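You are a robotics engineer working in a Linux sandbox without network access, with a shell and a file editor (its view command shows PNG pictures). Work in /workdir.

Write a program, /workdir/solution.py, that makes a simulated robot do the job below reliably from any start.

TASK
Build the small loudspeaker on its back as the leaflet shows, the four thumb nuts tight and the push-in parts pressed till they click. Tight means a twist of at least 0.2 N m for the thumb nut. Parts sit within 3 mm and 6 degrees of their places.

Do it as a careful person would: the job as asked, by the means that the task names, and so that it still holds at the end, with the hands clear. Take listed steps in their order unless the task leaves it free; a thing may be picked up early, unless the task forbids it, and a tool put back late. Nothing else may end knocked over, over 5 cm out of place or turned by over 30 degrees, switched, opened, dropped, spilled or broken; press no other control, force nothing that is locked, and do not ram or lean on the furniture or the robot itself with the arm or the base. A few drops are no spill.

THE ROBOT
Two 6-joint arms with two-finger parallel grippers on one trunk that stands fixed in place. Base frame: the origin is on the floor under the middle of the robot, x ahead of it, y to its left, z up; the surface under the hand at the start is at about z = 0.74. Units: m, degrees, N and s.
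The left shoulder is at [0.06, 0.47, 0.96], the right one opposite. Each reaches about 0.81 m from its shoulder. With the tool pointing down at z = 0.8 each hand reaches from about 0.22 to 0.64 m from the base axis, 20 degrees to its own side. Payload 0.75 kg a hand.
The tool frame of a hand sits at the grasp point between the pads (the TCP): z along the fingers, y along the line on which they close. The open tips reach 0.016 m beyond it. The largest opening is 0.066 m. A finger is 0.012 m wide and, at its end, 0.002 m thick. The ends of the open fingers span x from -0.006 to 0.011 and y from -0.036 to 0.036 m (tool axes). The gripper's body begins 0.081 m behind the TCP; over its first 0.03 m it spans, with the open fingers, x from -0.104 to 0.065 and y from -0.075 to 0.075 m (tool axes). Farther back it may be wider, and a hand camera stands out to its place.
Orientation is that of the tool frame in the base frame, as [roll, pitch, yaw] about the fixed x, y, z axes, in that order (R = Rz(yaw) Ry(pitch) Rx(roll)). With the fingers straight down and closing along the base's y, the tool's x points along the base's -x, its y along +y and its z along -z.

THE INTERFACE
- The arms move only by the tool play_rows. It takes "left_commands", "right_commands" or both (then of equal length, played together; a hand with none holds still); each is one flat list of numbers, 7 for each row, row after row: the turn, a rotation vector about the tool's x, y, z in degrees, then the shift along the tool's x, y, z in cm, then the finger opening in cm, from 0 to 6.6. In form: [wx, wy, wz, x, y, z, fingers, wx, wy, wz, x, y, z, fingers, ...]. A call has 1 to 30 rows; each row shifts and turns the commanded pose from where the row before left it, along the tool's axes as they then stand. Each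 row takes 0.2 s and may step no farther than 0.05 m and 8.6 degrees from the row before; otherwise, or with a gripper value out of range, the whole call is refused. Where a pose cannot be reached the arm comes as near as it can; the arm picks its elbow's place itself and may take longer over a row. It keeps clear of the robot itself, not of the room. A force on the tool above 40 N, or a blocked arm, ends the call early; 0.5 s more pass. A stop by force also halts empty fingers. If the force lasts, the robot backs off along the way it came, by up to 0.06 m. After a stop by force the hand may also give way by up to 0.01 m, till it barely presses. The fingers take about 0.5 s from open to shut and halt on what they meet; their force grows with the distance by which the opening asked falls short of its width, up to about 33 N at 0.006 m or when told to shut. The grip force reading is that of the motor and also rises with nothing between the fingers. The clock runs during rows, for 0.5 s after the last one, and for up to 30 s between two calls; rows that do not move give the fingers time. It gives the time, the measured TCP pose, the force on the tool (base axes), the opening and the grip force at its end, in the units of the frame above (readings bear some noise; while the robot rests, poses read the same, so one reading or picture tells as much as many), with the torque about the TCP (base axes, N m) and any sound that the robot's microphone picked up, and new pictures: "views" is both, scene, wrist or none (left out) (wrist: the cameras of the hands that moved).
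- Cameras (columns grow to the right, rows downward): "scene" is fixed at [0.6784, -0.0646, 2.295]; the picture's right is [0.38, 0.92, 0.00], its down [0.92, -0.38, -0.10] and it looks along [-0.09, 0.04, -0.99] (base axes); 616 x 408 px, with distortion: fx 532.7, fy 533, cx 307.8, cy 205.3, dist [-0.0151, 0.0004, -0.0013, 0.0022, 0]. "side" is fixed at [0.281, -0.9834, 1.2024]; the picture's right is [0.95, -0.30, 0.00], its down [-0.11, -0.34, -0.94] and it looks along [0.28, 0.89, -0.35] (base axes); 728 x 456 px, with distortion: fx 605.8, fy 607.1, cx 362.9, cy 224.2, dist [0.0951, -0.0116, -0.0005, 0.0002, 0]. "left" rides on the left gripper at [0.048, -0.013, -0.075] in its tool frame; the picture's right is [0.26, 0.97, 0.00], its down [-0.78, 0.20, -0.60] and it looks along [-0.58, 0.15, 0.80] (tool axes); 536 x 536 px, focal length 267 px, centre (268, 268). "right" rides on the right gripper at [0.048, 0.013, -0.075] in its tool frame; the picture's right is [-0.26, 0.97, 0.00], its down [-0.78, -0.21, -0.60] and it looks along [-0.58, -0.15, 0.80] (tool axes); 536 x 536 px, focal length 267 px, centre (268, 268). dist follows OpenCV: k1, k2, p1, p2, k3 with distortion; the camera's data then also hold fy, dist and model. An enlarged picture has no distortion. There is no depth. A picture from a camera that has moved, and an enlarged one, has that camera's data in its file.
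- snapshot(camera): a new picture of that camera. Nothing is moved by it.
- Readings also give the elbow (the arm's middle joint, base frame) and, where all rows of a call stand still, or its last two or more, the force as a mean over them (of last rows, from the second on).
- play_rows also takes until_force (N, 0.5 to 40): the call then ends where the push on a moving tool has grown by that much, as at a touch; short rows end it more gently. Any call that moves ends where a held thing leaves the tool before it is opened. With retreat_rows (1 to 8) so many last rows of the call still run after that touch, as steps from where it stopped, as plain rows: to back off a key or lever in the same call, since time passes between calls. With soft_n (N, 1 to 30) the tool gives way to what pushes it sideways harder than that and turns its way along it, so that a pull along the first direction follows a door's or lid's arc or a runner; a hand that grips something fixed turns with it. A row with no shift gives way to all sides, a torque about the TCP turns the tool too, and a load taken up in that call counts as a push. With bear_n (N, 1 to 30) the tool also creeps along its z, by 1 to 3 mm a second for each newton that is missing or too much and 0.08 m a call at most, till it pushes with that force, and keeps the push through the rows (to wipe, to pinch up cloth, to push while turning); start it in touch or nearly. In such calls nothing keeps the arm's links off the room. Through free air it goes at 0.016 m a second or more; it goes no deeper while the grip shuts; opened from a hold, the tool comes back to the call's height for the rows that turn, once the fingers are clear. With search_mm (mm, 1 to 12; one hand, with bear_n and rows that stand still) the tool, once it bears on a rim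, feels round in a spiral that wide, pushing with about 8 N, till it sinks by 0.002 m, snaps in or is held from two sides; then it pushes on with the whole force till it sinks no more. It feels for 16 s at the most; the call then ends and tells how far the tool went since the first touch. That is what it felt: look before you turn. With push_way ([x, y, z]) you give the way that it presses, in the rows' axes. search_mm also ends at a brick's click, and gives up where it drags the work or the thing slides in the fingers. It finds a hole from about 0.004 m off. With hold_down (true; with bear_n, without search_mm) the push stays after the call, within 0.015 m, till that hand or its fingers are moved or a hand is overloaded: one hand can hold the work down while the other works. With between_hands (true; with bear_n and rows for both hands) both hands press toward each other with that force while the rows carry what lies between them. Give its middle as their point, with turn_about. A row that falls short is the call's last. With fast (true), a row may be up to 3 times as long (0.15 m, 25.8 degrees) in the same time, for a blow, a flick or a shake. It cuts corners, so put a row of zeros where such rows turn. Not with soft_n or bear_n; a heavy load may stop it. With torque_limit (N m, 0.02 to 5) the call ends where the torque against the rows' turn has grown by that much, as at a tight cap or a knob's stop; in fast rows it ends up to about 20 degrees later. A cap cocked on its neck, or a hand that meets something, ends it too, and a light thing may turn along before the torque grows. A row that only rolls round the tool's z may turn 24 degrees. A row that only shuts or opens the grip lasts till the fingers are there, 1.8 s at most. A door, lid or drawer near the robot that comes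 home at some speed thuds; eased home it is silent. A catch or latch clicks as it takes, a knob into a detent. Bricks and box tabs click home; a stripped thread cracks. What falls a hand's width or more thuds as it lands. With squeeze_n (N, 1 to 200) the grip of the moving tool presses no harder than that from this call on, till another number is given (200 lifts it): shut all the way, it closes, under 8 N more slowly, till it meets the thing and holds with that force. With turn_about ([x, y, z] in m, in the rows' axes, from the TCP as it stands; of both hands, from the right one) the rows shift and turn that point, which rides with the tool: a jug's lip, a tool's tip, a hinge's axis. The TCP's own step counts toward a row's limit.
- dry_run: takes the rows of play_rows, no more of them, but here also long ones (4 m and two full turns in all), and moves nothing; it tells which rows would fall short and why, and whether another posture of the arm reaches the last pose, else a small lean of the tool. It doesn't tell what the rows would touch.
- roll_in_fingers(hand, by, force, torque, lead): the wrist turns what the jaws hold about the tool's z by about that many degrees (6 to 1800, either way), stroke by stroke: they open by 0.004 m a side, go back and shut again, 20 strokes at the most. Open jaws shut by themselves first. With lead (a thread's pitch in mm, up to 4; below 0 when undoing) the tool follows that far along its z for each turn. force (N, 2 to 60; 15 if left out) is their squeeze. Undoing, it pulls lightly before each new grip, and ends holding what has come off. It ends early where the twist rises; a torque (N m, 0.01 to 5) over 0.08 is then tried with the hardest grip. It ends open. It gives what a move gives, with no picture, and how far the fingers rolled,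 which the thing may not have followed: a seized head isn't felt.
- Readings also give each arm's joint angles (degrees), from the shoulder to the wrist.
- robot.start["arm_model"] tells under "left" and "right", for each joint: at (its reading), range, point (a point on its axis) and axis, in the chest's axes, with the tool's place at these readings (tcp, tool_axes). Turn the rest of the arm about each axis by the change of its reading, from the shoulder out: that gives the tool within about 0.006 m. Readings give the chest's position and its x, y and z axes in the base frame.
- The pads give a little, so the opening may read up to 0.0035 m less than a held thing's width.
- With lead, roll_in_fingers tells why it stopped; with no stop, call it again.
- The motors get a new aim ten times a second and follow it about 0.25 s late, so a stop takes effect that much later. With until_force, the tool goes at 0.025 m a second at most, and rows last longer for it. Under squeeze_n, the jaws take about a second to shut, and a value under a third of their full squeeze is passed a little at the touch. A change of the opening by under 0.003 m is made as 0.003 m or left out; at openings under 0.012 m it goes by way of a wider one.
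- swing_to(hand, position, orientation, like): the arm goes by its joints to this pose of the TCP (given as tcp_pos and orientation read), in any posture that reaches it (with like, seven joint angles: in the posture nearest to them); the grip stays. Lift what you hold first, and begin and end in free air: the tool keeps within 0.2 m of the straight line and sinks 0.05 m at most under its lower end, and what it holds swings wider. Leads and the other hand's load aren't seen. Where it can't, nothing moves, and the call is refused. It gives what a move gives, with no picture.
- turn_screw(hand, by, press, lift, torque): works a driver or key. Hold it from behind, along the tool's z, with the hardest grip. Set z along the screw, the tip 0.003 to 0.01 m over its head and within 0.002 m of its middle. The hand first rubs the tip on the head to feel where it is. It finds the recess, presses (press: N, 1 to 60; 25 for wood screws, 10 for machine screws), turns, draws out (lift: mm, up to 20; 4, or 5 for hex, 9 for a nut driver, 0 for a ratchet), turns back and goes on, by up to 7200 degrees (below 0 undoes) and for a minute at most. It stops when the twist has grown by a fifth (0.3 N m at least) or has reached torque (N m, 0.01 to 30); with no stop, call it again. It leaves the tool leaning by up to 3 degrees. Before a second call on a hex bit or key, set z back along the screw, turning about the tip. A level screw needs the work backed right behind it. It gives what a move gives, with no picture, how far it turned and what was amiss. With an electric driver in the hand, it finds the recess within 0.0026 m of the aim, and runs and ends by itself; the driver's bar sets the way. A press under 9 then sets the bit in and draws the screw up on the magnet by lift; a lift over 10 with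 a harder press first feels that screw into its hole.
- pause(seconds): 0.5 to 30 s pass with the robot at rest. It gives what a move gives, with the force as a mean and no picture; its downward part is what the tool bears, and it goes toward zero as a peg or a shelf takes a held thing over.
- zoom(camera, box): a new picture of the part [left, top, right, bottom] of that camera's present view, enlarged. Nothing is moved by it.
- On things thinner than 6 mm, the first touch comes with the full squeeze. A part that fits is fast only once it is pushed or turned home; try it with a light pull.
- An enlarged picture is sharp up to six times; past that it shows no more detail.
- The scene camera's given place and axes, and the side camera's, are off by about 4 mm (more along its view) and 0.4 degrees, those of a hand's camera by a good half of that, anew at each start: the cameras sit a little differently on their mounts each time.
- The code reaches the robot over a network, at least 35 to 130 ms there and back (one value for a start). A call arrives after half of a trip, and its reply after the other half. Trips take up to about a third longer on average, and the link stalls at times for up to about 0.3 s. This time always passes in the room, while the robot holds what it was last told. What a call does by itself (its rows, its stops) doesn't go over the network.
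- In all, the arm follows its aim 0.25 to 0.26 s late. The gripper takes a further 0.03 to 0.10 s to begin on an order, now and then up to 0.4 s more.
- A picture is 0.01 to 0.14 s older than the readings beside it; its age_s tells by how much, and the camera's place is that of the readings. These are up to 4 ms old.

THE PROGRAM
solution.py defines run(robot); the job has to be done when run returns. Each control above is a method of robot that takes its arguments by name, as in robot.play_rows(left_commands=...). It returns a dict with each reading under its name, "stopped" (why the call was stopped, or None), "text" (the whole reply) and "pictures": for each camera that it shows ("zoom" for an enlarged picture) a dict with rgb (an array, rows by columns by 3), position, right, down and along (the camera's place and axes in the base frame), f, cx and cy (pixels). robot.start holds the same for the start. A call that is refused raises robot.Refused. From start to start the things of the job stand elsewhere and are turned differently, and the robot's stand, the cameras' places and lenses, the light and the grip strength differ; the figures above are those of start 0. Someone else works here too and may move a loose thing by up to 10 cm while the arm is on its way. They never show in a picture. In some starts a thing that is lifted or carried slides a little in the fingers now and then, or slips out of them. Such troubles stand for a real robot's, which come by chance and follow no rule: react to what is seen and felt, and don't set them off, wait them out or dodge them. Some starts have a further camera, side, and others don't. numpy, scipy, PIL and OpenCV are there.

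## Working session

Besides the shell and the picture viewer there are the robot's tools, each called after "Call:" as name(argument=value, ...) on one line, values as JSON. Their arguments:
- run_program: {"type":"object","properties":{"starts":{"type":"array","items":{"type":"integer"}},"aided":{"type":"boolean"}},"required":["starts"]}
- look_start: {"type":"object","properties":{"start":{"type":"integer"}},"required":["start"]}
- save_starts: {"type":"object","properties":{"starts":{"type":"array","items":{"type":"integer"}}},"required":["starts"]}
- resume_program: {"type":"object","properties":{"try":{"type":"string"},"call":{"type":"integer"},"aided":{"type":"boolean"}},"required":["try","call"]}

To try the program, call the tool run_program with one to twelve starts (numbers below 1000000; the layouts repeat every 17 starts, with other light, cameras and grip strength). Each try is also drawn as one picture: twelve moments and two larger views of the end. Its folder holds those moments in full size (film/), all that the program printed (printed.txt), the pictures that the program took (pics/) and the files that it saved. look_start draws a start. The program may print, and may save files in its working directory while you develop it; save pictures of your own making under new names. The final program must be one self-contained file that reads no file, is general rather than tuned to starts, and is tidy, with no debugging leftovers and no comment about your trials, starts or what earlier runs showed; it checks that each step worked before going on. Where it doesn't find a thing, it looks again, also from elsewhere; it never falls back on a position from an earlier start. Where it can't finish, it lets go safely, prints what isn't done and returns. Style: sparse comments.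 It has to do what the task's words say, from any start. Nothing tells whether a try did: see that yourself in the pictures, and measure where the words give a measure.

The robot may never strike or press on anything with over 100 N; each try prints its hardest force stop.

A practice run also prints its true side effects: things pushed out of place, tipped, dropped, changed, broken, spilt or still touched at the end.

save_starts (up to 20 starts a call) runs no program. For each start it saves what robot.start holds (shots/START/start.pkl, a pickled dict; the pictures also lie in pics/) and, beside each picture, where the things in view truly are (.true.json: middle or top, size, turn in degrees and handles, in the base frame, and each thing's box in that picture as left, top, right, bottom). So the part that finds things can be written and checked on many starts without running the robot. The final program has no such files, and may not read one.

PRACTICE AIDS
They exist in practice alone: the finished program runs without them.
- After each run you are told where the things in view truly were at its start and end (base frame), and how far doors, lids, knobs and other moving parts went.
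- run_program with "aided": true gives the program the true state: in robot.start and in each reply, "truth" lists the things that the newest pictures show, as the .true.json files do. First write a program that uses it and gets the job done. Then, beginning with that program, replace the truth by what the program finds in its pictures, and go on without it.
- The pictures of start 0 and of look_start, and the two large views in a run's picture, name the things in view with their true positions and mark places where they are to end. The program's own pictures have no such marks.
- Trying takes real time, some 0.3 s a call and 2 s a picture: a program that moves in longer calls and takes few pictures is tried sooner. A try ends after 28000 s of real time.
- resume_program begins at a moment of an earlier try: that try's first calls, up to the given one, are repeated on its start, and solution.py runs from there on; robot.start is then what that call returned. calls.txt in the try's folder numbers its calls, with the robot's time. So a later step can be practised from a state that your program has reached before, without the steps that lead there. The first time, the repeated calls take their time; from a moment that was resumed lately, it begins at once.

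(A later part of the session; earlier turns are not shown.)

```bash
cd /workdir && cat src/j_job.py
```

```text
# ---------------------------------------------------------------- the job

class Job:
    def __init__(self, robot):
        self.robot, self.sounds = robot, []
        self.arms = [Arm(robot, side, self.sounds) for side in HANDS]
        self.bench, self.calibration = Bench(self.arms), Calibration(self.arms)
        self.cabinet = self.anchor = None
        self.surveyed, self.delivered, self.done, self.turned = False, False, 0, 0
        self.upset, self.missed = {}, []  # where parts of each kind may have fallen; parts that could not be taken

    @property
    def clicked(self):
        return SEATS[self.done][0] in PUSH_IN and self.sounds[-1:] not in ([], ["pop"])

    def nearest(self, point):
        return min(self.arms, key=lambda arm: arm.radius(point))

    # ------------------------------------------------------------ moving about

    def park(self, arm):
        if not arm.parked:
            inward = -np.sign(arm.shoulder[1])
            T = pose(arm.shoulder + (0, 0.29 * inward, 0.03), turn(EZ * inward * 90 * DEG) @ DOWN)
            self.travel(arm, T, 0)
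            arm.parked = True

    def travel(self, arm, T, above=0.06):
        """Takes the tool over everything in between to a place above T."""
        if T[0, 3] > STAND[0]:
            self.park(self.arms[arm is self.arms[0]])
        cloud = hand_cloud(arm.gap if arm.load else arm.opening)
        if arm.load:
            cloud = np.vstack([cloud, apply(arm.hold, arm.load.cloud)])
        here = arm.pose
        for height in np.arange(0.76, 1.06, 0.012):
            start = arm.drawn_in(shifted(here, EZ * max(0, height - here[2, 3])))
            end = arm.drawn_in(shifted(T, EZ * max(above, height - T[2, 3])))
            qa, qb = inverse(arm.side, start), inverse(arm.side, end)
            steps = int(np.abs((qb - qa) * (1, 1, 1, 0.5, 0.5, 0.5)).max() / (3 * DEG)) + 2
            way = (apply(forward(arm.side, q)[0], cloud) for q in np.linspace(qa, qb, steps))
            if all(X[:, 2].min() > TABLE + 0.03 and self.bench.clearance(np.vstack([X, X - 0.016 * EZ]), [arm.load]) > 0.012
                   for X in way):
                break
        arm.rise(start[2, 3] - here[2, 3] - 0.008)
        arm.swing(end, arm.RISING * (qb[1] < qa[1]))
        self.surveyed = False

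    # ------------------------------------------------------------ looking

    def survey(self, kinds=STOCK):
        """Finds the cabinet and the loose parts from overhead."""
        for arm in self.arms:
            self.park(arm)
        view, bench = overhead_view(self.robot, self.calibration.scene), self.bench
        cv2.imwrite(f"survey_{CALLS[0]}.png", np.uint8(view.rgb[:, :, ::-1]))  #D
        survey, before = Survey(view), bench.parts
        bench.parts = [part for part in before if part.fitted or part is self.cabinet]
        for lost in (arm.lost for arm in self.arms):
            if lost and lost.kind == "baffle" and bench.missing("baffle"):
                bench.parts += survey.find_leaning(lost, before)
        if self.cabinet is None or not self.see_work(view):
            self.find_work(survey)
        phantoms = [a for a, b in itertools.combinations(self.missed, 2) if norm(a.place - b.place) < 0.015]
        phantoms = [part for part in phantoms if part.round]
        for part in bench.parts + phantoms:
            survey.explain(part)
        for kind in kinds:
            if bench.missing(kind):
                bench.parts += survey.find(kind, bench.missing(kind), STOCK[kind][1], 0.005 * (kind == "baffle"))
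        for kind, place in self.upset.items():
            if bench.missing(kind):
                bench.parts += survey.find(kind, 1, TIPPED.get(kind, ()))
            if bench.missing(kind):
                seat = apply(self.cabinet.pose, np.array(SEATS[self.done][1]) * MM)
                for part in survey.find_fallen(kind, [place, self.cabinet.place], bench.parts + phantoms, seat):
                    self.pin(part, part.pose)
                    bench.parts.append(part)
        bench.clutter = survey.clutter()
        bench.unseen = next((part.footprint for part in bench.loose("baffle")), None)
        self.surveyed = True

    def find_work(self, survey):
        """Searches the whole overhead view for the cabinet; where something covers it, it is left where it was."""
        height = RIM * MM * (self.anchor is not self.cabinet)
        kind = self.anchor.kind if self.anchor else "cabinet"
        worth, T = max(survey.candidates(kind, resting(kind, 0, height), 1), key=lambda f: f[0], default=(0, None))
        if self.cabinet is None:
            if worth < 1:
                raise Trouble("the cabinet is not to be seen")
            self.cabinet = self.anchor = Part(kind, T)
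            self.bench.parts = [self.cabinet]
        if worth > 0.6:
            before = self.calibration.work
            self.calibration.work = flat_pose(*T[:2, 3], TABLE + height, bearing(T[:3, 0]))
            self.set_work(self.calibration.work)
            if not self.see_work(survey.view, ((10, 3),), 0.6) and worth < 1:
                self.calibration.work = before
                self.set_work(before)

    def search(self, kind):
        """Looks over the table for a missing part with the hands' cameras."""
        for (reach, lean), arm, angle in itertools.product(((0.48, 25), (0.35, 0)), self.arms, (0, 22, 44, 66)):
            toward = -np.sign(arm.shoulder[1]) * angle * DEG
            p = arm.shoulder + level(toward) * reach
            self.travel(arm, pose((p[0], p[1], TABLE + 0.25), turn(EZ * toward) @ turn(-EY * lean * DEG) @ DOWN), 0)
            view = arm.look()
            middle = view.on_plane(view.size * (0.5, 0.25), TABLE)[0, :2]  # the fingers hide the lower half
            survey = Survey(flattened([view], view.camera[:3, 3], middle + [[-0.19], [0.19]]))
            for part in self.bench.parts:
                survey.explain(part)
            self.bench.parts += survey.find(kind, 1, STOCK[kind][1])
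            if self.bench.loose(kind):
                return
        raise Trouble(f"no loose {kind} is to be seen")

    def search_seat(self, kind, seat):
        """Looks whether a part has stayed in or on its seat."""
        part = Part(kind, self.cabinet.pose @ pose(seat))
        arm, rim = self.nearest(part.place), FIRST_TOUCH[kind] * MM - seat[2]
        arm.set_fingers(0.066)
        view = self.view_from(arm, part.place, 0.18)
        self.see_work(view, ((0, 0), (6, 2)))
        part.pose, others = self.cabinet.pose @ pose(seat), self.bench.others(view, part)
        fit = max((view.find(part.shape, shifted(part.pose, EZ * height), spread(4, 4, 3, 5, 5, 5), others)
                   for height in np.arange(0.001, rim + 0.002, 0.006)), key=lambda f: f.quality)
        if fit.quality < 0.75 and kind != "baffle":
            fit = view.find_tumbled(kind, part.middle + EZ * (rim - 0.004), others, fit)
        log("AT SEAT", kind, fit.quality, *mmdeg(offset(fit.pose, part.pose)))  #D
        if fit.quality > 0.62:
            self.pin(part, fit.pose)
            if not self.bench.missing(kind):
                self.bench.parts.remove(self.bench.loose(kind)[-1])
            self.bench.parts.append(part)

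    def pin(self, part, T):
        """Notes the pose of a part that does not simply stand on the table."""
        part.pose, part.seat = T, inv(self.cabinet.pose) @ T

    def see_work(self, view, doubts=((0, 0), (6, 2), (25, 12)), least=0.5):
        """Finds the cabinet, or the baffle once that covers it."""
        T = self.calibration.see_work(view, self.anchor.shape, self.bench.others(view, self.anchor), doubts, least)
        if T is not None:
            self.set_work(T)
        return T is not None

    def set_work(self, T):
        self.cabinet.pose = T if self.anchor is self.cabinet else T @ inv(self.anchor.seat)
        for part in self.bench.parts:
            if part.seat is not None:
                part.pose = self.cabinet.pose @ part.seat

    def see_part(self, view, part):
        """Finds a loose part near where it is thought to be; one that has fallen may lie any way up."""
        flat, others = part.kind != "baffle" and part.seat is None, self.bench.others(view, part)
        doubt = spread(6, 6, 1.2, 0.6, 0.6, 5) if flat else spread(6, 6, 6, 5, 5, 5)
        doubt += self.calibration.doubt(view, part.place)
        fit = view.find(part.shape, part.pose, doubt, others)
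        start = shifted(fit.pose, EZ * 0.006)  # the baffle may lie on its rest
        for _ in range(4):
            if part.kind == "baffle" and fit.quality < 0.78:
                again = view.fit(part.shape, part.pose, doubt, others, start, 16)
                fit, start = max(fit, again, key=lambda f: f.quality), again.pose
                log("POLISHED", again.quality)  #D
        if part.kind in self.upset:
            tumbled = view.find_tumbled(part.kind, part.middle, others, fit)
            if tumbled is not fit:
                log("TUMBLED", part.kind, fit.quality, fit.count, tumbled.quality, tumbled.count, tumbled.pose[:3, 3], tumbled.pose[:3, 2])  #D
                self.pin(part, tumbled.pose)
                return True
        if fit.quality > 0.5:
            part.pose = fit.pose
        return fit.quality > 0.5

    def see_load(self, view):
        """Finds where the held part sits in the fingers; it may have slid or swivelled since it was taken."""
        arm, part = view.arm, view.arm.load
        part.pose = expected = arm.pose @ arm.taken
        pads, axes = apply(arm.pose, PAD), arm.pose[:3, :3]
        A, others = carry(part.place - pads) @ both(axes), self.bench.others(view, part)
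        fit = view.find(part.shape, expected, A @ spread(1.2, 0.5, 1, 1, 1.5, 1) @ A.T, others, 0.5)
        for sink, swivel in ((0, 0), (0.005, 0), (0, 10), (0, -10), (0, 22), (0, -22)):
            if fit.quality < (0.5 if swivel else 0.75):
                guess = pose(pads - EZ * sink, turn(axes[:, 1] * swivel * DEG)) @ shifted(expected, -pads)
                slid = view.find(part.shape, guess, A @ spread(4, 0.8, 4, 3, 8, 3) @ A.T, others)
                if slid.quality * min(1, 1.1 * slid.count / (fit.count + 1)) > max(fit.quality + 0.12, 0.55):
                    fit, arm.taken = slid, inv(arm.pose) @ slid.pose
                    log("SLID", *mmdeg(offset(fit.pose, expected)))  #D
        if fit.quality > 0.45:
            arm.hold = inv(arm.pose) @ fit.pose
            log("hold", part.kind, (arm.hold[:3, 3] * 1000).round(1), arm.hold[:3, 2])  #D
        if fit.quality <= 0.45: log("LOAD NOT SEEN")  #D
        part.pose = arm.pose @ arm.hold

    def calibrate(self, arm):
        """Looks at the cabinet from a few sides, which tells the errors of the arm's joints."""
        toward = bearing(self.cabinet.place - arm.shoulder)
        reach = min(0.5, arm.radius(self.cabinet.place) - 0.06)
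        views, seen = [], 0
        for back, aside, spin, tilt in ((0.04, 0, 0, 0), (0, 0.13, -60, 12), (0, -0.13, 60, 12), (0.1, 0, 20, -12)):
            p = arm.shoulder + level(toward) * (reach - back) + level(toward + 90 * DEG) * aside
            R = turn(EZ * (toward + spin * DEG)) @ turn(EY * tilt * DEG) @ DOWN
            self.travel(arm, pose((p[0], p[1], TABLE + 0.21), R), 0)
            views.append(arm.look())
            seen += self.see_work(views[-1], ((0, 0), (6, 2)), 0.6)
        if seen < 2:
            raise Trouble(f"the {arm.side} hand's camera does not find the cabinet")
        self.calibration.see_fingers(views)

    def view_from(self, arm, point, height):
        toward = bearing(point - arm.shoulder)
        p = point - level(toward) * (height - 0.15)
        self.travel(arm, pose((p[0], p[1], TABLE + height), turn(EZ * toward) @ DOWN), 0)
        return arm.look()

    # ------------------------------------------------------------ handling

    def take(self, part, grasp):
        """Grips a part, unless a close look shows that this needs another plan."""
        arm, grip = grasp.arm, grasp.grip
        arm.set_fingers(grip.opening)
        aimed = part.pose @ grasp.taking
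        height = max(0.04, apply(part.pose, part.cloud)[:, 2].max() - aimed[2, 3] + 0.035)
        self.travel(arm, aimed, height + 0.025)
        arm.descend(arm.drawn_in(shifted(aimed, EZ * height)), 0.005)
        view = arm.look()
        seen = self.see_work(view) if part is self.cabinet else self.see_part(view, part)
        truth_of(self, part.kind, part.place)  #D
        T = part.pose @ grasp.taking
        if part.seat is not None and (norm(offset(T, aimed)[3:]) > 14 * DEG or arm.strain(T) == np.inf):
            log("REPLAN", *mmdeg(offset(T, aimed)), arm.strain(T))  #D
            return False
        self.missed.append(part)
        if not seen:
            raise Trouble(f"the {part.kind} is not where it was")
        for _ in range(3):
            miss = arm.descend(T)
            if norm(miss[:2]) < (0.0015 if part.kind == "nut" else 0.002) and abs(miss[2]) < 0.002:
                break
        arm.set_fingers(0, grip.squeeze)
        log("GRIP", part.kind, "gap", arm.gap * 1000, "width", grip.width * 1000)  #D
        if not -0.008 < arm.gap - grip.width < 0.004:
            raise Trouble(f"the fingers did not close on the {part.kind}")
        self.missed.pop()
        slip = inv(T) @ arm.pose
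        arm.hold = arm.taken = inv(grasp.tool @ pose(slip[:3, 3] * (1, 0, 1), slip[:3, :3]))
        arm.load, arm.grasp, arm.origin, arm.snags, part.seat = part, grasp, part.pose, 0, None
        for other in self.arms:
            other.lost = None
        return True

    def lift(self, arm):
        arm.unstretch()
        arm.rise(0.03)
        self.see_load(arm.look())

    def let_go(self, arm):
        part, arm.load = arm.load, None
        part.pose = arm.pose @ arm.hold
        arm.set_fingers(arm.grasp.grip.opening)
        arm.rise(max(0.02, apply(part.pose, part.cloud)[:, 2].max() - arm.pose[2, 3] + 0.025))

    def put_down(self, arm, rest):
        part, self.delivered = arm.load, False
        self.travel(arm, rest @ inv(arm.hold))
        self.see_load(arm.look())
        T = rest @ inv(arm.hold)
        if arm.strain(T) == np.inf:
            T = arm.drawn_in(rest @ arm.grasp.tool)
        arm.descend(shifted(T, EZ * 0.012), 0.008)
        for _ in range(2):
            if arm.pose[2, 3] - T[2, 3] > 0.002:
                arm.lower(arm.pose[2, 3] - T[2, 3], 0.011 * arm.radius(T[:3, 3]) ** 2)
        self.let_go(arm)
        part.pose = pose((*part.place[:2], rest[2, 3]), rest[:3, :3])

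    def make_room(self, area, site, spared=None):
        """Takes the loose parts out of an area; tells whether there were any."""
        bench = self.bench
        parts = [part for part in bench.in_the_way(area) if part is not spared]
        bench.reserved.append(area)
        for part in parts:
            if part in bench.in_the_way(area):
                self.set_aside(part, site)
        bench.reserved.pop()
        return bool(parts)
< truncated lines 289-348 >
... = bench.site(cabinet, 0.3 + 0.5 * hauls)
            miss = offset(site, cabinet.pose)
            log("CABINET miss", miss[:3] * 1000, miss[5] / DEG)  #D
            if norm(miss[:2]) < 0.006 and abs(miss[5]) < 3 * DEG:
                return
            self.make_room(bench.swept(cabinet, site), site)
            plan = bench.haul(cabinet, shifted(site, EX * 0.008 * (abs(miss[5]) > 20 * DEG)))
            if plan is None:
                break
            log("HAUL", plan[0].arm.side, plan[0].grip.point, plan[0].tilt / DEG, len(plan[1]))  #D
            self.haul(*plan)
            truth_of(self, "cabinet")  #D
        raise Trouble("the cabinet could not be drawn within reach")

    def fetch(self, kind, seat):
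        """Takes up a part so that it can be seated; gives the arm and the part's pose in the cabinet."""
        bench = self.bench
        fitters = bench.fitters(kind, self.cabinet.pose, seat)
        for _ in range(8):
            part = min(bench.loose(kind), key=lambda p: (p.seat is None, bench.work_left(p.place, p.pose[:3, 2], fitters)))
            grasp = bench.direct(part, self.cabinet.pose, seat)
            if grasp is not None: log("INSTALL", kind, grasp.arm.side, part.place)  #D
            if grasp is None:
                self.relay(part, self.cabinet.pose, fitters)
            elif self.take(part, grasp):
                self.lift(grasp.arm)
                return grasp.arm, bench.seat_for(part, grasp, self.cabinet.pose, seat)[1]
        raise Trouble(f"the {kind} could not be brought within reach")

    # ------------------------------------------------------------ fitting

    def see_miss(self, arm, S):
        """Looks how far the load is off a pose in the cabinet's frame."""
        view = arm.look()
        self.see_load(view)
        if arm.load.kind == "baffle":
            self.see_work(view, ((0, 0), (3, 1)), 0.6)
        elif not self.see_work(view):
            raise Trouble("the cabinet is not where it was")
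        miss = offset(arm.pose @ arm.hold, self.cabinet.pose @ S)
        log("MISS", arm.load.kind, *mmdeg(miss))  #D
        truth_of(self, arm.load.kind, arm.load.place)  #D
        return miss

    def align(self, arm, S):
        """Holds the load just above its seat, lined up by the hand's camera."""
        gap = 0.008 if arm.weight else 0.005
        hover = shifted(S, EZ * (FIRST_TOUCH[arm.load.kind] * MM + gap - S[2, 3]))
        self.travel(arm, self.cabinet.pose @ hover @ inv(arm.hold), 0.04)
        self.delivered = True
        for k in range(7):
            miss = self.see_miss(arm, hover)
            if k == 6 or k and norm(miss[:2]) < 0.0006 + 0.00015 * k and 0.001 - gap < miss[2] < 0.008:
                return
            arm.descend(self.cabinet.pose @ hover @ inv(arm.hold), learning=1 / (1 + 0.5 * k))

    def height_of_load(self, arm, S):
        return (inv(self.cabinet.pose @ S) @ arm.pose @ arm.hold)[2, 3]

    def feed(self, arm, S, height, limit, coax=True):
        """Lowers the load to a height over its seat, wiggling it if it stays above the limit."""
        kind = arm.load.kind
        arm.lower(self.height_of_load(arm, S) - height, 0.004)
        log("FED", kind, self.height_of_load(arm, S) * 1000, "limit", limit * 1000)  #D
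        for size in (0.003, 0.0055) * coax:
            if self.height_of_load(arm, S) > limit:
                arm.lower(0, 0.002)
                arm.wiggle(size, TWIST.get(kind, 0) * DEG)
                log("WIGGLED", kind, self.height_of_load(arm, S) * 1000)  #D
        if self.height_of_load(arm, S) > limit and arm.load.round:
            arm.bear(20, 2, search_mm=3)
            log("SEARCHED", kind, self.height_of_load(arm, S) * 1000)  #D
        return self.height_of_load(arm, S) < limit

    def enter(self, arm, S, coax=True):
        """Brings the load past the rim of its seat."""
        rim = FIRST_TOUCH[arm.load.kind] * MM - S[2, 3]
        self.align(arm, S)
        if self.feed(arm, S, rim - 0.002, max(rim - 0.0035, 0.0015), coax):
            arm.load.seat = S
        return arm.load.seat is not None

    def withdraw(self, arm):
        log("AGAIN")  #D
        arm.load.seat = None
        arm.rise(0.025)
        self.calibration.loosen(1.5, 0.5)

    def lay_in(self, arm, S):
        """Lowers a part into its place; the baffle, once it is on the studs, sinks the last bit by itself."""
        part, leeway = arm.load, 0.006 * (arm.load.kind == "baffle")
        for k in range(5):
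            if self.enter(arm, S, k > 1 or part.kind != "block"):  # wiggling may tip a block in the fingers
                self.feed(arm, S, 0, 0.002 + leeway / 2)
                miss = self.see_miss(arm, S)
                if miss[2] < 0.0013 + leeway + 0.0005 * k and norm(miss[3:5]) < 1.2 * part.slant:
                    return self.let_go(arm)
            self.withdraw(arm)
        raise Trouble(f"the {part.kind} does not go down into its place")

    def push_in(self, arm, S):
        if not any(self.enter(arm, S) or self.withdraw(arm) for _ in range(3)):
            raise Trouble(f"the {arm.load.kind} does not go into its place")
        arm.lower(self.height_of_load(arm, S) - 0.004, 0.004)
        log("SUNK", self.height_of_load(arm, S) * 1000)  #D
        for force in (14, 28):
            if not self.clicked:
                arm.bear(force, 12)
                log("PRESSED", force, self.height_of_load(arm, S) * 1000)  #D
        self.let_go(arm)

    def hover_over(self, arm, T, height):
        """Brings the empty hand above a tool pose in the cabinet's frame and looks where the cabinet is."""
        self.travel(arm, self.cabinet.pose @ T, height + 0.02)
        arm.descend(shifted(self.cabinet.pose @ T, EZ * height), 0.005)
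        if not self.see_work(arm.look()):
            raise Trouble("the cabinet is not where it was")
        arm.descend(self.cabinet.pose @ T)

    def press_on_top(self, arm, part, angle):
        """Presses a part home with the fingertips."""
        top, opening = np.array(PUSH_IN[part.kind]) * MM
        self.calibration.loosen(1.5, 0.5)
        arm.set_fingers(opening)
        T = arm.upright_at(apply(part.pose, EZ * top) + EZ * (TIP[2] + 0.006), angle, TIP[0])
        self.hover_over(arm, inv(self.cabinet.pose) @ T, 0.02)
        arm.bear(30, 16)
        log("TOP PRESSED", (arm.pose[2, 3] - T[2, 3] + 0.006) * 1000)  #D
        arm.rise(0.03)

    def start_nut(self, arm, S):
        """Sets a nut on its stud and starts it with one stroke of the wrist."""
        for _ in range(4):
            self.align(arm, S)
            arm.lower(self.height_of_load(arm, S) - 0.006, 0.002)
            log("FED nut", self.height_of_load(arm, S) * 1000)  #D
            arm.load.seat, about = S, np.clip(arm.hold[0, 3], -0.007, 0.007)
            arm.roll(STROKE, 22.5, arm.aim(arm.pose, 0.3 * arm.ROLLING), about, squeeze_n=20)
            arm.play((arm.aim(arm.pose, arm.ROLLING), 0.03))
            if norm(self.see_miss(arm, S)[:2]) < 0.0038:
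                arm.load, self.turned = None, 2 * STROKE
                return
            arm.roll(-STROKE - 8, 22.5, about=about)
            self.withdraw(arm)
        raise Trouble("the nut does not go onto its stud")

    def regrip(self, arm, point, angle, bias):
        """Rolls the open hand back round a nut and centres it there; gives the correction that this took."""
        arm.opening = 0.04
        for swing in (0, 60, 0, 60, 0):
            start = shifted(arm.aim(arm.upright_at(point, arm.wrist_angle), arm.ROLLING), bias)
            arm.roll(angle + swing, 22.5, start)
            error = point - arm.pose[:3, 3]
            log("err", error * 1000, "bias", bias * 1000)  #D
            bias = np.clip(bias + error * (0.5, 0.5, 0.4), -0.012, (0.012, 0.012, 0.01))
            if not swing and norm(error[:2]) < 0.003 and abs(error[2]) < 0.0045:
                break
        arm.opening = 0
        return bias

    def tighten(self, arm, seat):
        """Runs a nut down stroke by stroke, the last ones slowly, till it has resisted twice."""
        bias, resisted = np.zeros(3), False
        for _ in range(20):
            point = apply(self.cabinet.pose, seat + EZ * (0.0198 + 0.0008 * max(0, THREAD - self.turned) / 360))
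            slow = resisted or self.turned > FREE_RUN
            span, step, squeeze, limit = (70, 5, 200, 0.25) if slow else (STROKE, 22.5, 15, 0.2)
            bias = self.regrip(arm, point, -span, bias)
            stopped = arm.roll(span, step, squeeze_n=squeeze, torque_limit=limit)
            went = arm.wrist_angle + span
            log("STROKE", self.turned, went, stopped, arm.twist, arm.gap * 1000)  #D
            if arm.gap < 0.02:
                raise Trouble("the fingers lost the nut")
            self.turned += went
            if stopped:
                arm.set_fingers(0.04)
                if resisted and went < 45:
                    return arm.rise(0.035)
                arm.swing(shifted(arm.upright_at(point, arm.wrist_angle), bias), arm.ROLLING)
            resisted = stopped
        raise Trouble("the nut does not come tight")

    def check_seated(self, arm, part, S):
        """Takes a click as proof that a part sits in its place, or else looks."""
        view, part.pose, part.seat = arm.look(), self.cabinet.pose @ S, S
        if part.kind == "baffle":
            self.anchor, self.calibration.work, part.fitted = part, self.calibration.work @ S, True
            self.cabinet.shape = SHAPES["covered"]
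        self.calibration.loosen(1.5, 0.5)
        self.see_work(view)
        T, others = self.cabinet.pose @ S, self.bench.others(view, part)
        if part.kind == "block":  # perched on the tray's rim, it looks nearly the same
            fit = view.fit(part.shape, T, spread(1.3, 1.3, 0.5, 0.7, 0.7, 2), others)
            log("FLAT", fit.quality)  #D
            if fit.quality < 0.74:
                fit = view.fit(part.shape, T, spread(2, 2, 2, 6, 6, 2), others)
            log_fit(view, part.shape, T, fit, others)  #D
        else:
            fit = view.find(part.shape, T, spread(1, 1, 2, 2, 2, 2), others)
            if fit.quality < 0.6:
                fit = max(fit, view.find(part.shape, T, spread(4, 4, 5, 6, 6, 6), others), key=lambda f: f.quality)
        miss, leeway = part.miss(fit.pose, T), 2 if part.kind == "nut" else 1
        log("SEATED", part.kind, fit.quality, *mmdeg(miss), self.sounds)  #D
        truth_of(self, part.kind, part.place); truth_of(self, "cabinet")  #D
        sits = (fit.quality > 0.5 / leeway and norm(miss[:2]) < 0.004 and miss[2] < 0.0018 * leeway
                and norm(miss[3:5]) < part.slant)
        if not (sits or self.clicked):
            raise Trouble(f"the {part.kind} does not sit in its place")
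        if part.kind in PUSH_IN and not self.clicked:
            print(f"The {part.kind} sits in its place, but was not heard to click.")
        part.fitted = True

    def locate(self, kind, seat):
        """Makes sure that a part for this seat is known; one that has clicked is in the seat."""
        bench = self.bench
        if self.clicked:
            bench.parts = [part for part in bench.parts if part.kind != kind or part.fitted or part.seat is None]
            bench.parts.append(Part(kind, self.cabinet.pose @ pose(seat), pose(seat)))
        if bench.missing(kind) and not self.surveyed:
            self.survey()
        if (self.delivered or bench.missing(kind)) and not any(part.seat is not None for part in bench.loose(kind)):
            self.search_seat(kind, seat)
        if not bench.loose(kind) and kind not in self.upset and kind in TINT:
            self.upset[kind] = self.cabinet.place
            self.survey()
        if not bench.loose(kind):
            self.search(kind)

    def install(self, kind, seat):
        if self.anchor.kind == kind:
            return
        for stray in self.bench.loose():
            if stray.seat is not None and stray.kind != kind and (np.abs(stray.seat[:2, 3]) < (0.14, 0.09)).all():
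                self.set_aside(stray, self.cabinet.pose)
        self.locate(kind, seat)
        if kind == "baffle" and cramped(self.cabinet):
            self.move_cabinet()
        part = next((p for p in self.bench.loose(kind) if p.begun(seat)), None)
        if part is not None:
            arm, S = self.nearest(part.place), pose(seat)
            if kind == "nut":
                arm.set_fingers(0.04)
                self.hover_over(arm, inv(self.cabinet.pose) @ arm.upright_at(part.place + EZ * 0.022, 0), 0.03)
            elif self.clicked:
                self.view_from(arm, part.place, 0.17)
        else:
            arm, S = self.fetch(kind, seat)
            part = arm.load
            (self.start_nut if kind == "nut" else self.push_in if kind in PUSH_IN else self.lay_in)(arm, S)
        if kind == "nut":
            self.tighten(arm, seat)
        for angle in (0, 60, -60):
            if kind in PUSH_IN and not self.clicked:
                self.press_on_top(arm, part, angle)
                log("TOP CLICK" if self.clicked else "NO CLICK")  #D
        self.check_seated(arm, part, S)

    # ------------------------------------------------------------ the whole

    def persist(self, step, *args, tries=6):
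        """Does a step; after a mishap it frees the hands, looks afresh and does it again."""
        for attempt in range(tries):
            try:
                if attempt:
                    self.clear_hands()
                    self.survey()
                return step(*args)
            except (Trouble, self.robot.Refused) as trouble:
                log("TROUBLE", trouble, traceback.format_exc().splitlines()[-9:-2])  #D
                self.bench.reserved, reason = [], trouble
                self.upset.update({a.lost.kind: a.lost.place for a in self.arms if a.lost and a.lost.kind in TINT})
        raise Trouble(reason)

    def prepare(self):
        self.persist(self.survey, ())
        for arm in self.arms:
            self.persist(self.calibrate, arm)
        self.persist(self.survey)
        checkpoint(self, "surveyed")  #D
        self.persist(self.move_cabinet)

    def assemble(self):
        for kind, seat in SEATS[self.done:]:
            checkpoint(self, kind)  #D
            self.sounds.clear()
            self.persist(self.install, kind, np.array(seat) * MM)
            self.done, self.delivered, self.missed = self.done + 1, False, []

    def leave(self):
        for _ in range(3):
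            try:
                self.clear_hands()
                for arm in self.arms:
                    self.park(arm)
                return
            except (Trouble, self.robot.Refused) as trouble:
                print(f"Trouble in clearing the hands: {trouble}")


def run(robot):
    job = Job(robot)
    try:
        job.prepare()
        job.assemble()
    except Trouble as trouble:
        print(f"Not done ({trouble}): " + ", ".join(kind for kind, _ in SEATS[job.done:]))
    job.leave()
```

```bash
cd /workdir && sed -n 286,350p src/j_job.py; cat lg.sh; cat tr.sh
```

```text
                self.set_aside(part, site)
        bench.reserved.pop()
        return bool(parts)

    def set_aside(self, part, site):
        seats = [np.array(seat) * MM for kind, seat in SEATS if kind == part.kind]
        self.relay(part, site, {arm for seat in seats for arm in self.bench.fitters(part.kind, site, seat)})

    def relay(self, part, site, fitters):
        """Sets a part down where it is easier to fit to the cabinet at its site."""
        for _ in range(4):
            grasp, rest = self.bench.relay(part, fitters) or (None, None)
            if grasp is None:
                log("NO PLAN", part.kind, part.place, part.pose[:3, 2])  #D
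                break
            if part.kind == "baffle" and self.make_room(Part(part.kind, rest).footprint, site, part):
                continue
            log("RELAY", part.kind, grasp.arm.side, "tilt", grasp.tilt / DEG, "pen", grasp.grip.penalty, part.place, part.pose[:3, 2], rest[:3, 3], rest[:3, 2])  #D
            if self.take(part, grasp):
                self.lift(grasp.arm)
                self.put_down(grasp.arm, rest)
                return part.visited.append(part.place)
        raise Trouble(f"no hand can get at the {part.kind}")

    def clear_hands(self):
        """Sets back whatever a hand still holds, and lifts the hands."""
        for arm in self.arms:
            if arm.load and (arm.load is self.cabinet or arm.load.seat is not None or arm.snags > 1):
                self.let_go(arm)
            elif arm.load:
                arm.snags += 1
                arm.rise(0.03)
                self.put_down(arm, arm.origin)
            elif not arm.parked:
                arm.set_fingers(max(arm.opening, arm.gap + 0.012))
                arm.rise(0.03)

    def haul(self, grasp, way):
        """Draws the cabinet along. Its wall lags askew in the fingers, by an angle that their opening tells."""
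        arm, cabinet = grasp.arm, self.cabinet
        self.take(cabinet, grasp)
        first, shut = arm.command @ inv(arm.aim(way[0] @ grasp.tool)), arm.gap
        arm.play(*((first @ arm.aim(T @ grasp.tool), 0.012) for T in way[1:]))
        for k in range(4):
            pads, lag = apply(arm.pose, PAD), -np.sign(arm.twist) * np.arctan((arm.gap - shut) / 0.016)
            arm.hold = inv(arm.pose) @ flat_pose(*pads, lag) @ shifted(arm.pose @ arm.taken, -pads)
            T = way[-1] @ inv(arm.hold)
            miss = offset(T, arm.pose) * (1, 1, 0, 0, 0, 1)
            log("LAG", lag / DEG, *mmdeg(miss))  #D
            if k == 3 or norm(miss[:2]) + 0.1 * abs(miss[5]) < 0.005 or abs(lag) > 30 * DEG or arm.strain(T) == np.inf:
                break
            arm.play((nudged(arm.command, miss), 0.008))
        self.let_go(arm)
        cabinet.pose = self.calibration.work = flat_pose(*cabinet.place[:2], TABLE, bearing(cabinet.pose[:3, 0]))
        self.calibration.loosen(12, 6)
        if not self.see_work(self.view_from(arm, cabinet.place, 0.21)):
            raise Trouble("the cabinet is not where it was")

    def move_cabinet(self):
        """Draws the cabinet over the table to where both hands reach it."""
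        cabinet, bench = self.cabinet, self.bench
        for hauls in range(6):
            site = bench.site(cabinet, 0.3 + 0.5 * hauls)
            miss = offset(site, cabinet.pose)
            log("CABINET miss", miss[:3] * 1000, miss[5] / DEG)  #D
#!/bin/bash
# lg.sh run start from to [grep -v pattern]
awk -v a=$3 -v b=$4 '$1+0>=a && $1+0<=b' runs/$1_start$2/log.txt | grep -v "${5:-offsets}" | sed 's/the commanded pose is now the measured one/CMD=MEAS/; s/(the readings are from after the stop)//' | cut -c1-${W:-170}
#!/bin/bash
# tr.sh runprefix: the steps and troubles of each start
for d in runs/$1*; do echo "== $d"; grep -h "TROUBLE\|SLID\|NOT SEEN\|NO CLICK\|SEARCHED\|TOP PRESS\|AGAIN\|REFUSED\|SWING ST\|AT SEAT" $d/log.txt | sed "s/\['.*line [0-9]*, in \([a-z_]*\).*line [0-9]*, in \([a-z_]*\).*/(\1 \2)/; s/TROUBLE/!!/; s/  */ /g" | cut -c1-${W:-110} | tr '\n' ';'; echo; done
```

```bash
cd /workdir && W=170 ./lg.sh 037 140 440 560 "offsets\|cand\|descend\|rise\| call \|swing" | head -120
```

```text
441 fit 167 nut q 0.91 n 87 [-0.3 0.2 -0.4] [0.2 0.1 0.0]
441 hold nut [-1.7  0.1 17. ] [ 0.345 -0.005 -0.939]
443 fit 168 nut q 0.99 n 89 [-0.0 -0.1 0.1] [-0.2 0.1 -0.0]
443 hold nut [-1.8 -0.1 16.5] [ 0.344  0.001 -0.939]
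447 INSTALL nut left [0.47 0.16 0.74]
452 fit 169 nut q 0.94 n 70 [1.0 0.6 -0.6] [-0.0 0.2 0.0]
452 tumbled nut 0.94/3/72 0.85/6/71 0.85/5/72 0.85/8/71 0.77/35/53 0.80/21/64 0.72/21/67 0.33/90/90 0.56/77/70 0.43/79/74 0.62/173/90
452 fit 170 nut q 0.94 n 72 [0.1 0.1 -5.8] [-2.0 2.7 0.0]
452 TRUTH nut [0.475, 0.154, 0.747] -45.0 0 [0.74, 0.754]
454 GRIP nut gap 25.9 width 26.0
456 fit 171 nut q 0.89 n 94 [-0.6 -0.1 0.2] [-0.0 1.6 -0.0]
456 hold nut [ 3.9 -0.1 17.3] [-0.029  0.    -1.   ]
459 fit 172 nut q 0.79 n 92 [0.1 -0.4 -0.2] [-1.2 -0.4 -0.0]
459 hold nut [ 3.8  0.1 17.7] [-0.023 -0.003 -1.   ]
459 fit 173 baffle q 0.92 n 201 [0.5 -0.2 0.7] [-0.0 0.0 0.0]
459 MISS nut [2.8 -1.7 42.6] [-0.1 -0.0 -0.1]
459 TRUTH nut [0.375, 0.166, 0.886] 72.0 1 [0.879, 0.894]
461 fit 174 nut q 0.95 n 95 [0.3 -0.6 0.0] [-1.5 -0.7 0.0]
461 hold nut [ 4.  -0.  17.4] [-0.03  -0.002 -1.   ]
461 fit 175 baffle q 0.9 n 124 [0.2 0.4 0.2] [0.0 0.0 0.0]
461 MISS nut [0.5 -2.2 1.9] [-0.6 -0.2 0.1]
461 TRUTH nut [0.372, 0.166, 0.845] 72.0 1 [0.838, 0.853]
463 fit 176 nut q 0.95 n 95 [0.2 -0.6 -0.0] [-1.4 -0.6 -0.0]
463 hold nut [ 4.   0.  17.5] [-0.027 -0.002 -1.   ]
463 fit 177 baffle q 0.91 n 154 [-0.0 0.2 0.3] [0.0 0.0 -0.0]
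463 MISS nut [0.4 0.9 0.2] [0.2 -0.0 0.0]
463 TRUTH nut [0.372, 0.169, 0.844] 72.0 2 [0.836, 0.851]
465 fit 178 nut q 0.95 n 95 [0.3 -0.6 -0.0] [-1.4 -0.7 -0.0]
465 hold nut [ 4.  -0.  17.5] [-0.028 -0.    -1.   ]
465 fit 179 baffle q 0.92 n 154 [0.1 -0.0 0.4] [0.0 0.0 -0.0]
465 MISS nut [-0.3 1.0 -0.2] [0.0 -0.3 -0.1]
465 TRUTH nut [0.371, 0.169, 0.843] 72.0 2 [0.835, 0.851]
466 FED nut 4.687
469 fit 180 nut q 0.78 n 97 [0.1 -0.1 1.6] [0.3 0.7 0.0]
469 hold nut [ 3.5  0.1 15.9] [ 0.012 -0.001 -1.   ]
469 fit 181 baffle q 0.97 n 133 [0.5 0.3 0.7] [-0.0 -0.0 0.0]
469 MISS nut [-0.3 1.1 4.4] [2.7 0.3 50.9]
469 TRUTH nut [0.372, 0.169, 0.836] 139.0 0 [0.829, 0.843]
471 CHECKPOINT nut
471 INSTALL nut right [ 0.474 -0.322  0.74 ]
476 fit 182 nut q 0.89 n 71 [0.5 0.9 0.9] [-0.2 0.1 0.0]
476 tumbled nut 0.92/3/72 0.85/8/58 0.89/3/71 0.90/5/70 0.70/27/61 0.67/20/61 0.83/8/70 0.37/91/87 0.59/87/41 0.34/81/73 0.67/175/84
476 fit 183 nut q 0.92 n 72 [-0.1 0.8 -3.7] [2.5 2.1 -0.0]
476 TRUTH nut [0.47, -0.327, 0.747] 32.0 0 [0.74, 0.754]
478 GRIP nut gap 25.9 width 26.0
480 fit 184 nut q 0.98 n 93 [-0.0 -0.2 0.3] [-1.2 0.7 -0.0]
480 hold nut [ 2.7 -0.  17.6] [-0.027 -0.007 -1.   ]
481 INJECT nut 1.0 True [ 0.238 -0.04   0.908]
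483 TROUBLE the nut slipped out of the fingers ['  File "solution.py", line 732, in set_fingers', '    self.send([STILL], squeeze_n=squeeze)', '    ~~~~~~~~~^^^^^^^^^^^^^
495 fit 185 baffle q 0.86 n 388 [0.6 0.1 0.7] [-0.0 0.2 -0.1]
495 found woofer [0.458 0.486 0.74 ] [ 0.    -0.001  1.   ] 1.4
495 found vent [ 0.263 -0.196  0.753] [ 0.74  -0.667  0.087] 1.35
495 found vent [0.347 0.283 0.74 ] [ 0. -0.  1.] 1.31
495 found tweeter [0.744 0.298 0.74 ] [0. 0. 1.] 1.17
495 found knob [0.409 0.324 0.74 ] [ 0. -0.  1.] 1.28
495 tumbled nut 0.42/1/12 0.50/12/10 0.35/13/15 0.50/13/10 0.36/29/17 0.00/29/0 0.42/28/12 0.40/89/20 0.51/94/35 0.46/93/21 0.27/179/13
495 fit 186 nut q 0.51 n 35 [7.5 -6.7 -0.3] [-18.6 93.2 17.4]
495 FALLEN nut 0.074 0.514 [ 0.215 -0.036  0.831] [ 0.222 -0.042  0.831] [ 0.919  0.386 -0.078]
495 tumbled nut 0.75/2/28 0.95/16/20 1.00/8/33 0.84/10/25 0.78/26/36 0.71/32/31 0.66/32/32 0.45/89/33 0.45/86/36 0.37/85/38 0.71/177/31
495 fit 187 nut q 1.0 n 33 [12.1 -1.9 -6.7] [0.2 9.3 52.0]
495 FALLEN nut 0.072 1.0 [0.358 0.175 0.849] [0.37  0.173 0.843] [0.141 0.065 0.988]
496 LANDED nut [0.36, -0.059, 0.836] 100.0 0 [0.829, 0.843]
496 LANDED nut [0.238, -0.038, 0.831] 176.0 0 [0.824, 0.838]
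496 INSTALL nut left [0.37  0.173 0.843]
500 fit 188 nut q 0.6 n 50 [-4.8 2.1 -7.6] [0.2 0.4 -0.0]
500 tumbled nut 0.81/1/43 0.56/18/50 0.55/18/49 0.60/13/40 0.48/34/52 0.48/33/50 0.49/25/57 0.48/88/58 0.38/90/51 0.46/86/64 0.50/175/63
500 fit 189 nut q 0.81 n 43 [-4.2 3.0 -13.3] [1.6 0.2 -8.7]
500 TRUTH nut [0.372, 0.169, 0.836] 139.0 0 [0.829, 0.843]
502 GRIP nut gap 26.2 width 26.0
503 TROUBLE the nut slipped out of the fingers ['  File "solution.py", line 723, in play', '    if self.send(rows[first:first + 30]):', '       ~~~~~~~~~^^^^^^^^^^^^^^^^^
514 fit 190 baffle q 0.75 n 438 [-2.1 0.5 1.0] [0.1 0.1 0.6]
514 found woofer [0.458 0.486 0.74 ] [ 0. -0.  1.] 1.41
514 found vent [ 0.263 -0.195  0.753] [ 0.739 -0.668  0.087] 1.35
514 found vent [0.348 0.283 0.74 ] [ 0. -0.  1.] 1.33
514 found tweeter [0.745 0.298 0.74 ] [0. 0. 1.] 1.17
514 found knob [0.409 0.324 0.74 ] [ 0. -0.  1.] 1.28
514 tumbled nut 0.56/5/27 0.67/18/26 0.70/17/26 0.56/18/27 0.62/31/22 0.62/20/26 0.55/31/11 0.64/87/14 0.54/90/10 0.51/82/39 0.40/176/28
514 fit 191 nut q 0.7 n 26 [-2.5 -3.2 -6.3] [-21.7 7.2 133.8]
514 FALLEN nut 0.172 0.701 [0.363 0.279 0.768] [0.361 0.276 0.762] [-0.233  0.201  0.951]
514 tumbled nut 0.85/3/27 0.90/15/21 0.77/11/26 0.96/11/24 0.65/25/31 0.72/30/29 0.78/26/36 0.48/88/39 0.52/89/35 0.50/86/34 0.63/174/35
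514 fit 192 nut q 0.96 n 24 [10.8 -1.7 -6.9] [-5.7 10.5 39.5]
514 FALLEN nut 0.115 0.958 [0.355 0.175 0.85 ] [0.365 0.173 0.843] [0.135 0.152 0.979]
515 LANDED nut [0.239, 0.175, 0.836] 171.0 0 [0.829, 0.843]
515 LANDED nut [0.367, 0.171, 0.836] 147.0 0 [0.829, 0.843]
515 INSTALL nut left [0.365 0.173 0.843]
519 fit 193 nut q 0.86 n 36 [-1.8 3.3 -7.1] [-5.3 3.7 0.2]
519 tumbled nut 0.95/3/41 0.75/9/48 0.87/17/31 0.83/7/48 0.71/25/58 0.88/32/25 0.64/26/48 0.47/79/58 0.37/83/62 0.41/78/49 0.83/166/35
519 fit 194 nut q 0.95 n 41 [-2.1 3.2 -16.9] [2.5 -1.9 -6.6]
519 TUMBLED nut 0.861 36 0.951 41 [0.364 0.177 0.832] [-0.036 -0.041  0.998]
519 TRUTH nut [0.367, 0.171, 0.836] 147.0 0 [0.829, 0.843]
519 REPLAN [-5.2 2.8 -11.2] [8.3 -11.9 -46.3] 0.105
519 INSTALL nut left [0.364 0.177 0.832]
523 fit 195 nut q 0.91 n 44 [-1.5 -0.8 -1.5] [1.3 -0.7 0.0]
523 tumbled nut 0.86/5/43 0.82/12/39 0.90/8/41 0.93/4/44 0.86/30/29 0.90/24/30 0.85/21/41 0.29/90/81 0.49/90/45 0.44/84/59 0.75/171/41
523 fit 196 nut q 0.93 n 44 [-1.3 -0.5 -7.9] [5.1 1.7 -90.2]
523 TRUTH nut [0.367, 0.171, 0.836] 147.0 0 [0.829, 0.843]
525 GRIP nut gap 26.2 width 26.0
528 fit 197 nut q 0.78 n 93 [-0.0 -0.4 -1.5] [0.7 0.4 0.0]
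528 hold nut [ 1.1 -0.1 17.8] [-0.01   0.005 -1.   ]
541 fit 198 baffle q 0.06 n 317 [-0.1 -0.0 0.1] [-0.0 -0.0 -0.0]
541 fit 199 baffle q 0.1 n 331 [-13.6 -3.8 0.0] [-0.0 -0.0 -2.7]
541 fit 200 baffle q 0.18 n 296 [-23.4 -5.7 0.0] [0.0 -0.0 3.0]
541 fit 201 baffle q 0.15 n 207 [0.2 8.8 -0.1] [-0.0 -0.0 -1.3]
541 found woofer [0.458 0.486 0.74 ] [ 0.    -0.001  1.   ] 1.4
541 found vent [0.348 0.283 0.74 ] [ 0.001 -0.     1.   ] 1.32
541 found tweeter [0.745 0.298 0.74 ] [0. 0. 1.] 1.16
541 found knob [0.409 0.323 0.74 ] [ 0. -0.  1.] 1.29
541 tumbled nut 0.00/0/36 0.00/14/33 0.00/14/32 0.00/14/34 0.00/29/33 0.00/29/32 0.00/29/33 0.00/90/45 0.00/90/45 0.00/90/45 0.00/180/36
541 fit 202 nut q 0.0 n 32 [4.7 -10.6 -6.0] [11.8 11.8 -89.4]
541 FALLEN nut 0.574 0.0 [0.387 0.139 0.812] [0.392 0.128 0.806] [-0.    -0.259  0.966]
541 tumbled nut 0.00/0/34 0.00/14/33 0.00/14/32 0.00/14/26 0.00/29/36 0.00/29/25 0.00/30/34 0.00/90/31 0.00/90/44 0.00/90/17 0.00/180/38
541 fit 203 nut q 0.0 n 17 [-5.9 -4.0 0.0] [46.7 80.9 -46.7]
541 FALLEN nut 0.57 0.0 [0.385 0.088 0.812] [0.379 0.084 0.812] [ 0.5   -0.866  0.   ]
541 tumbled nut 0.00/0/18 0.00/14/15 0.00/14/22 0.00/14/22 0.00/29/25 0.00/29/17 0.00/29/23 0.00/90/41 0.00/89/19 0.00/90/32 0.00/180/16
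541 fit 204 nut q 0.0 n 15 [-7.3 -6.4 -6.0] [17.6 7.3 -134.1]
541 FALLEN nut 0.567 0.0 [0.383 0.039 0.813] [0.376 0.033 0.807] [-0.183 -0.183  0.966]
542 LANDED nut [0.32, -0.192, 0.836] 103.0 0 [0.829, 0.843]
542 LANDED nut [0.191, 0.036, 0.836] 173.0 0 [0.829, 0.843]
542 LANDED nut [0.319, 0.036, 0.837] -88.0 0 [0.83, 0.844]
542 LANDED nut [0.201, -0.162, 0.831] 155.0 0 [0.824, 0.838]
```

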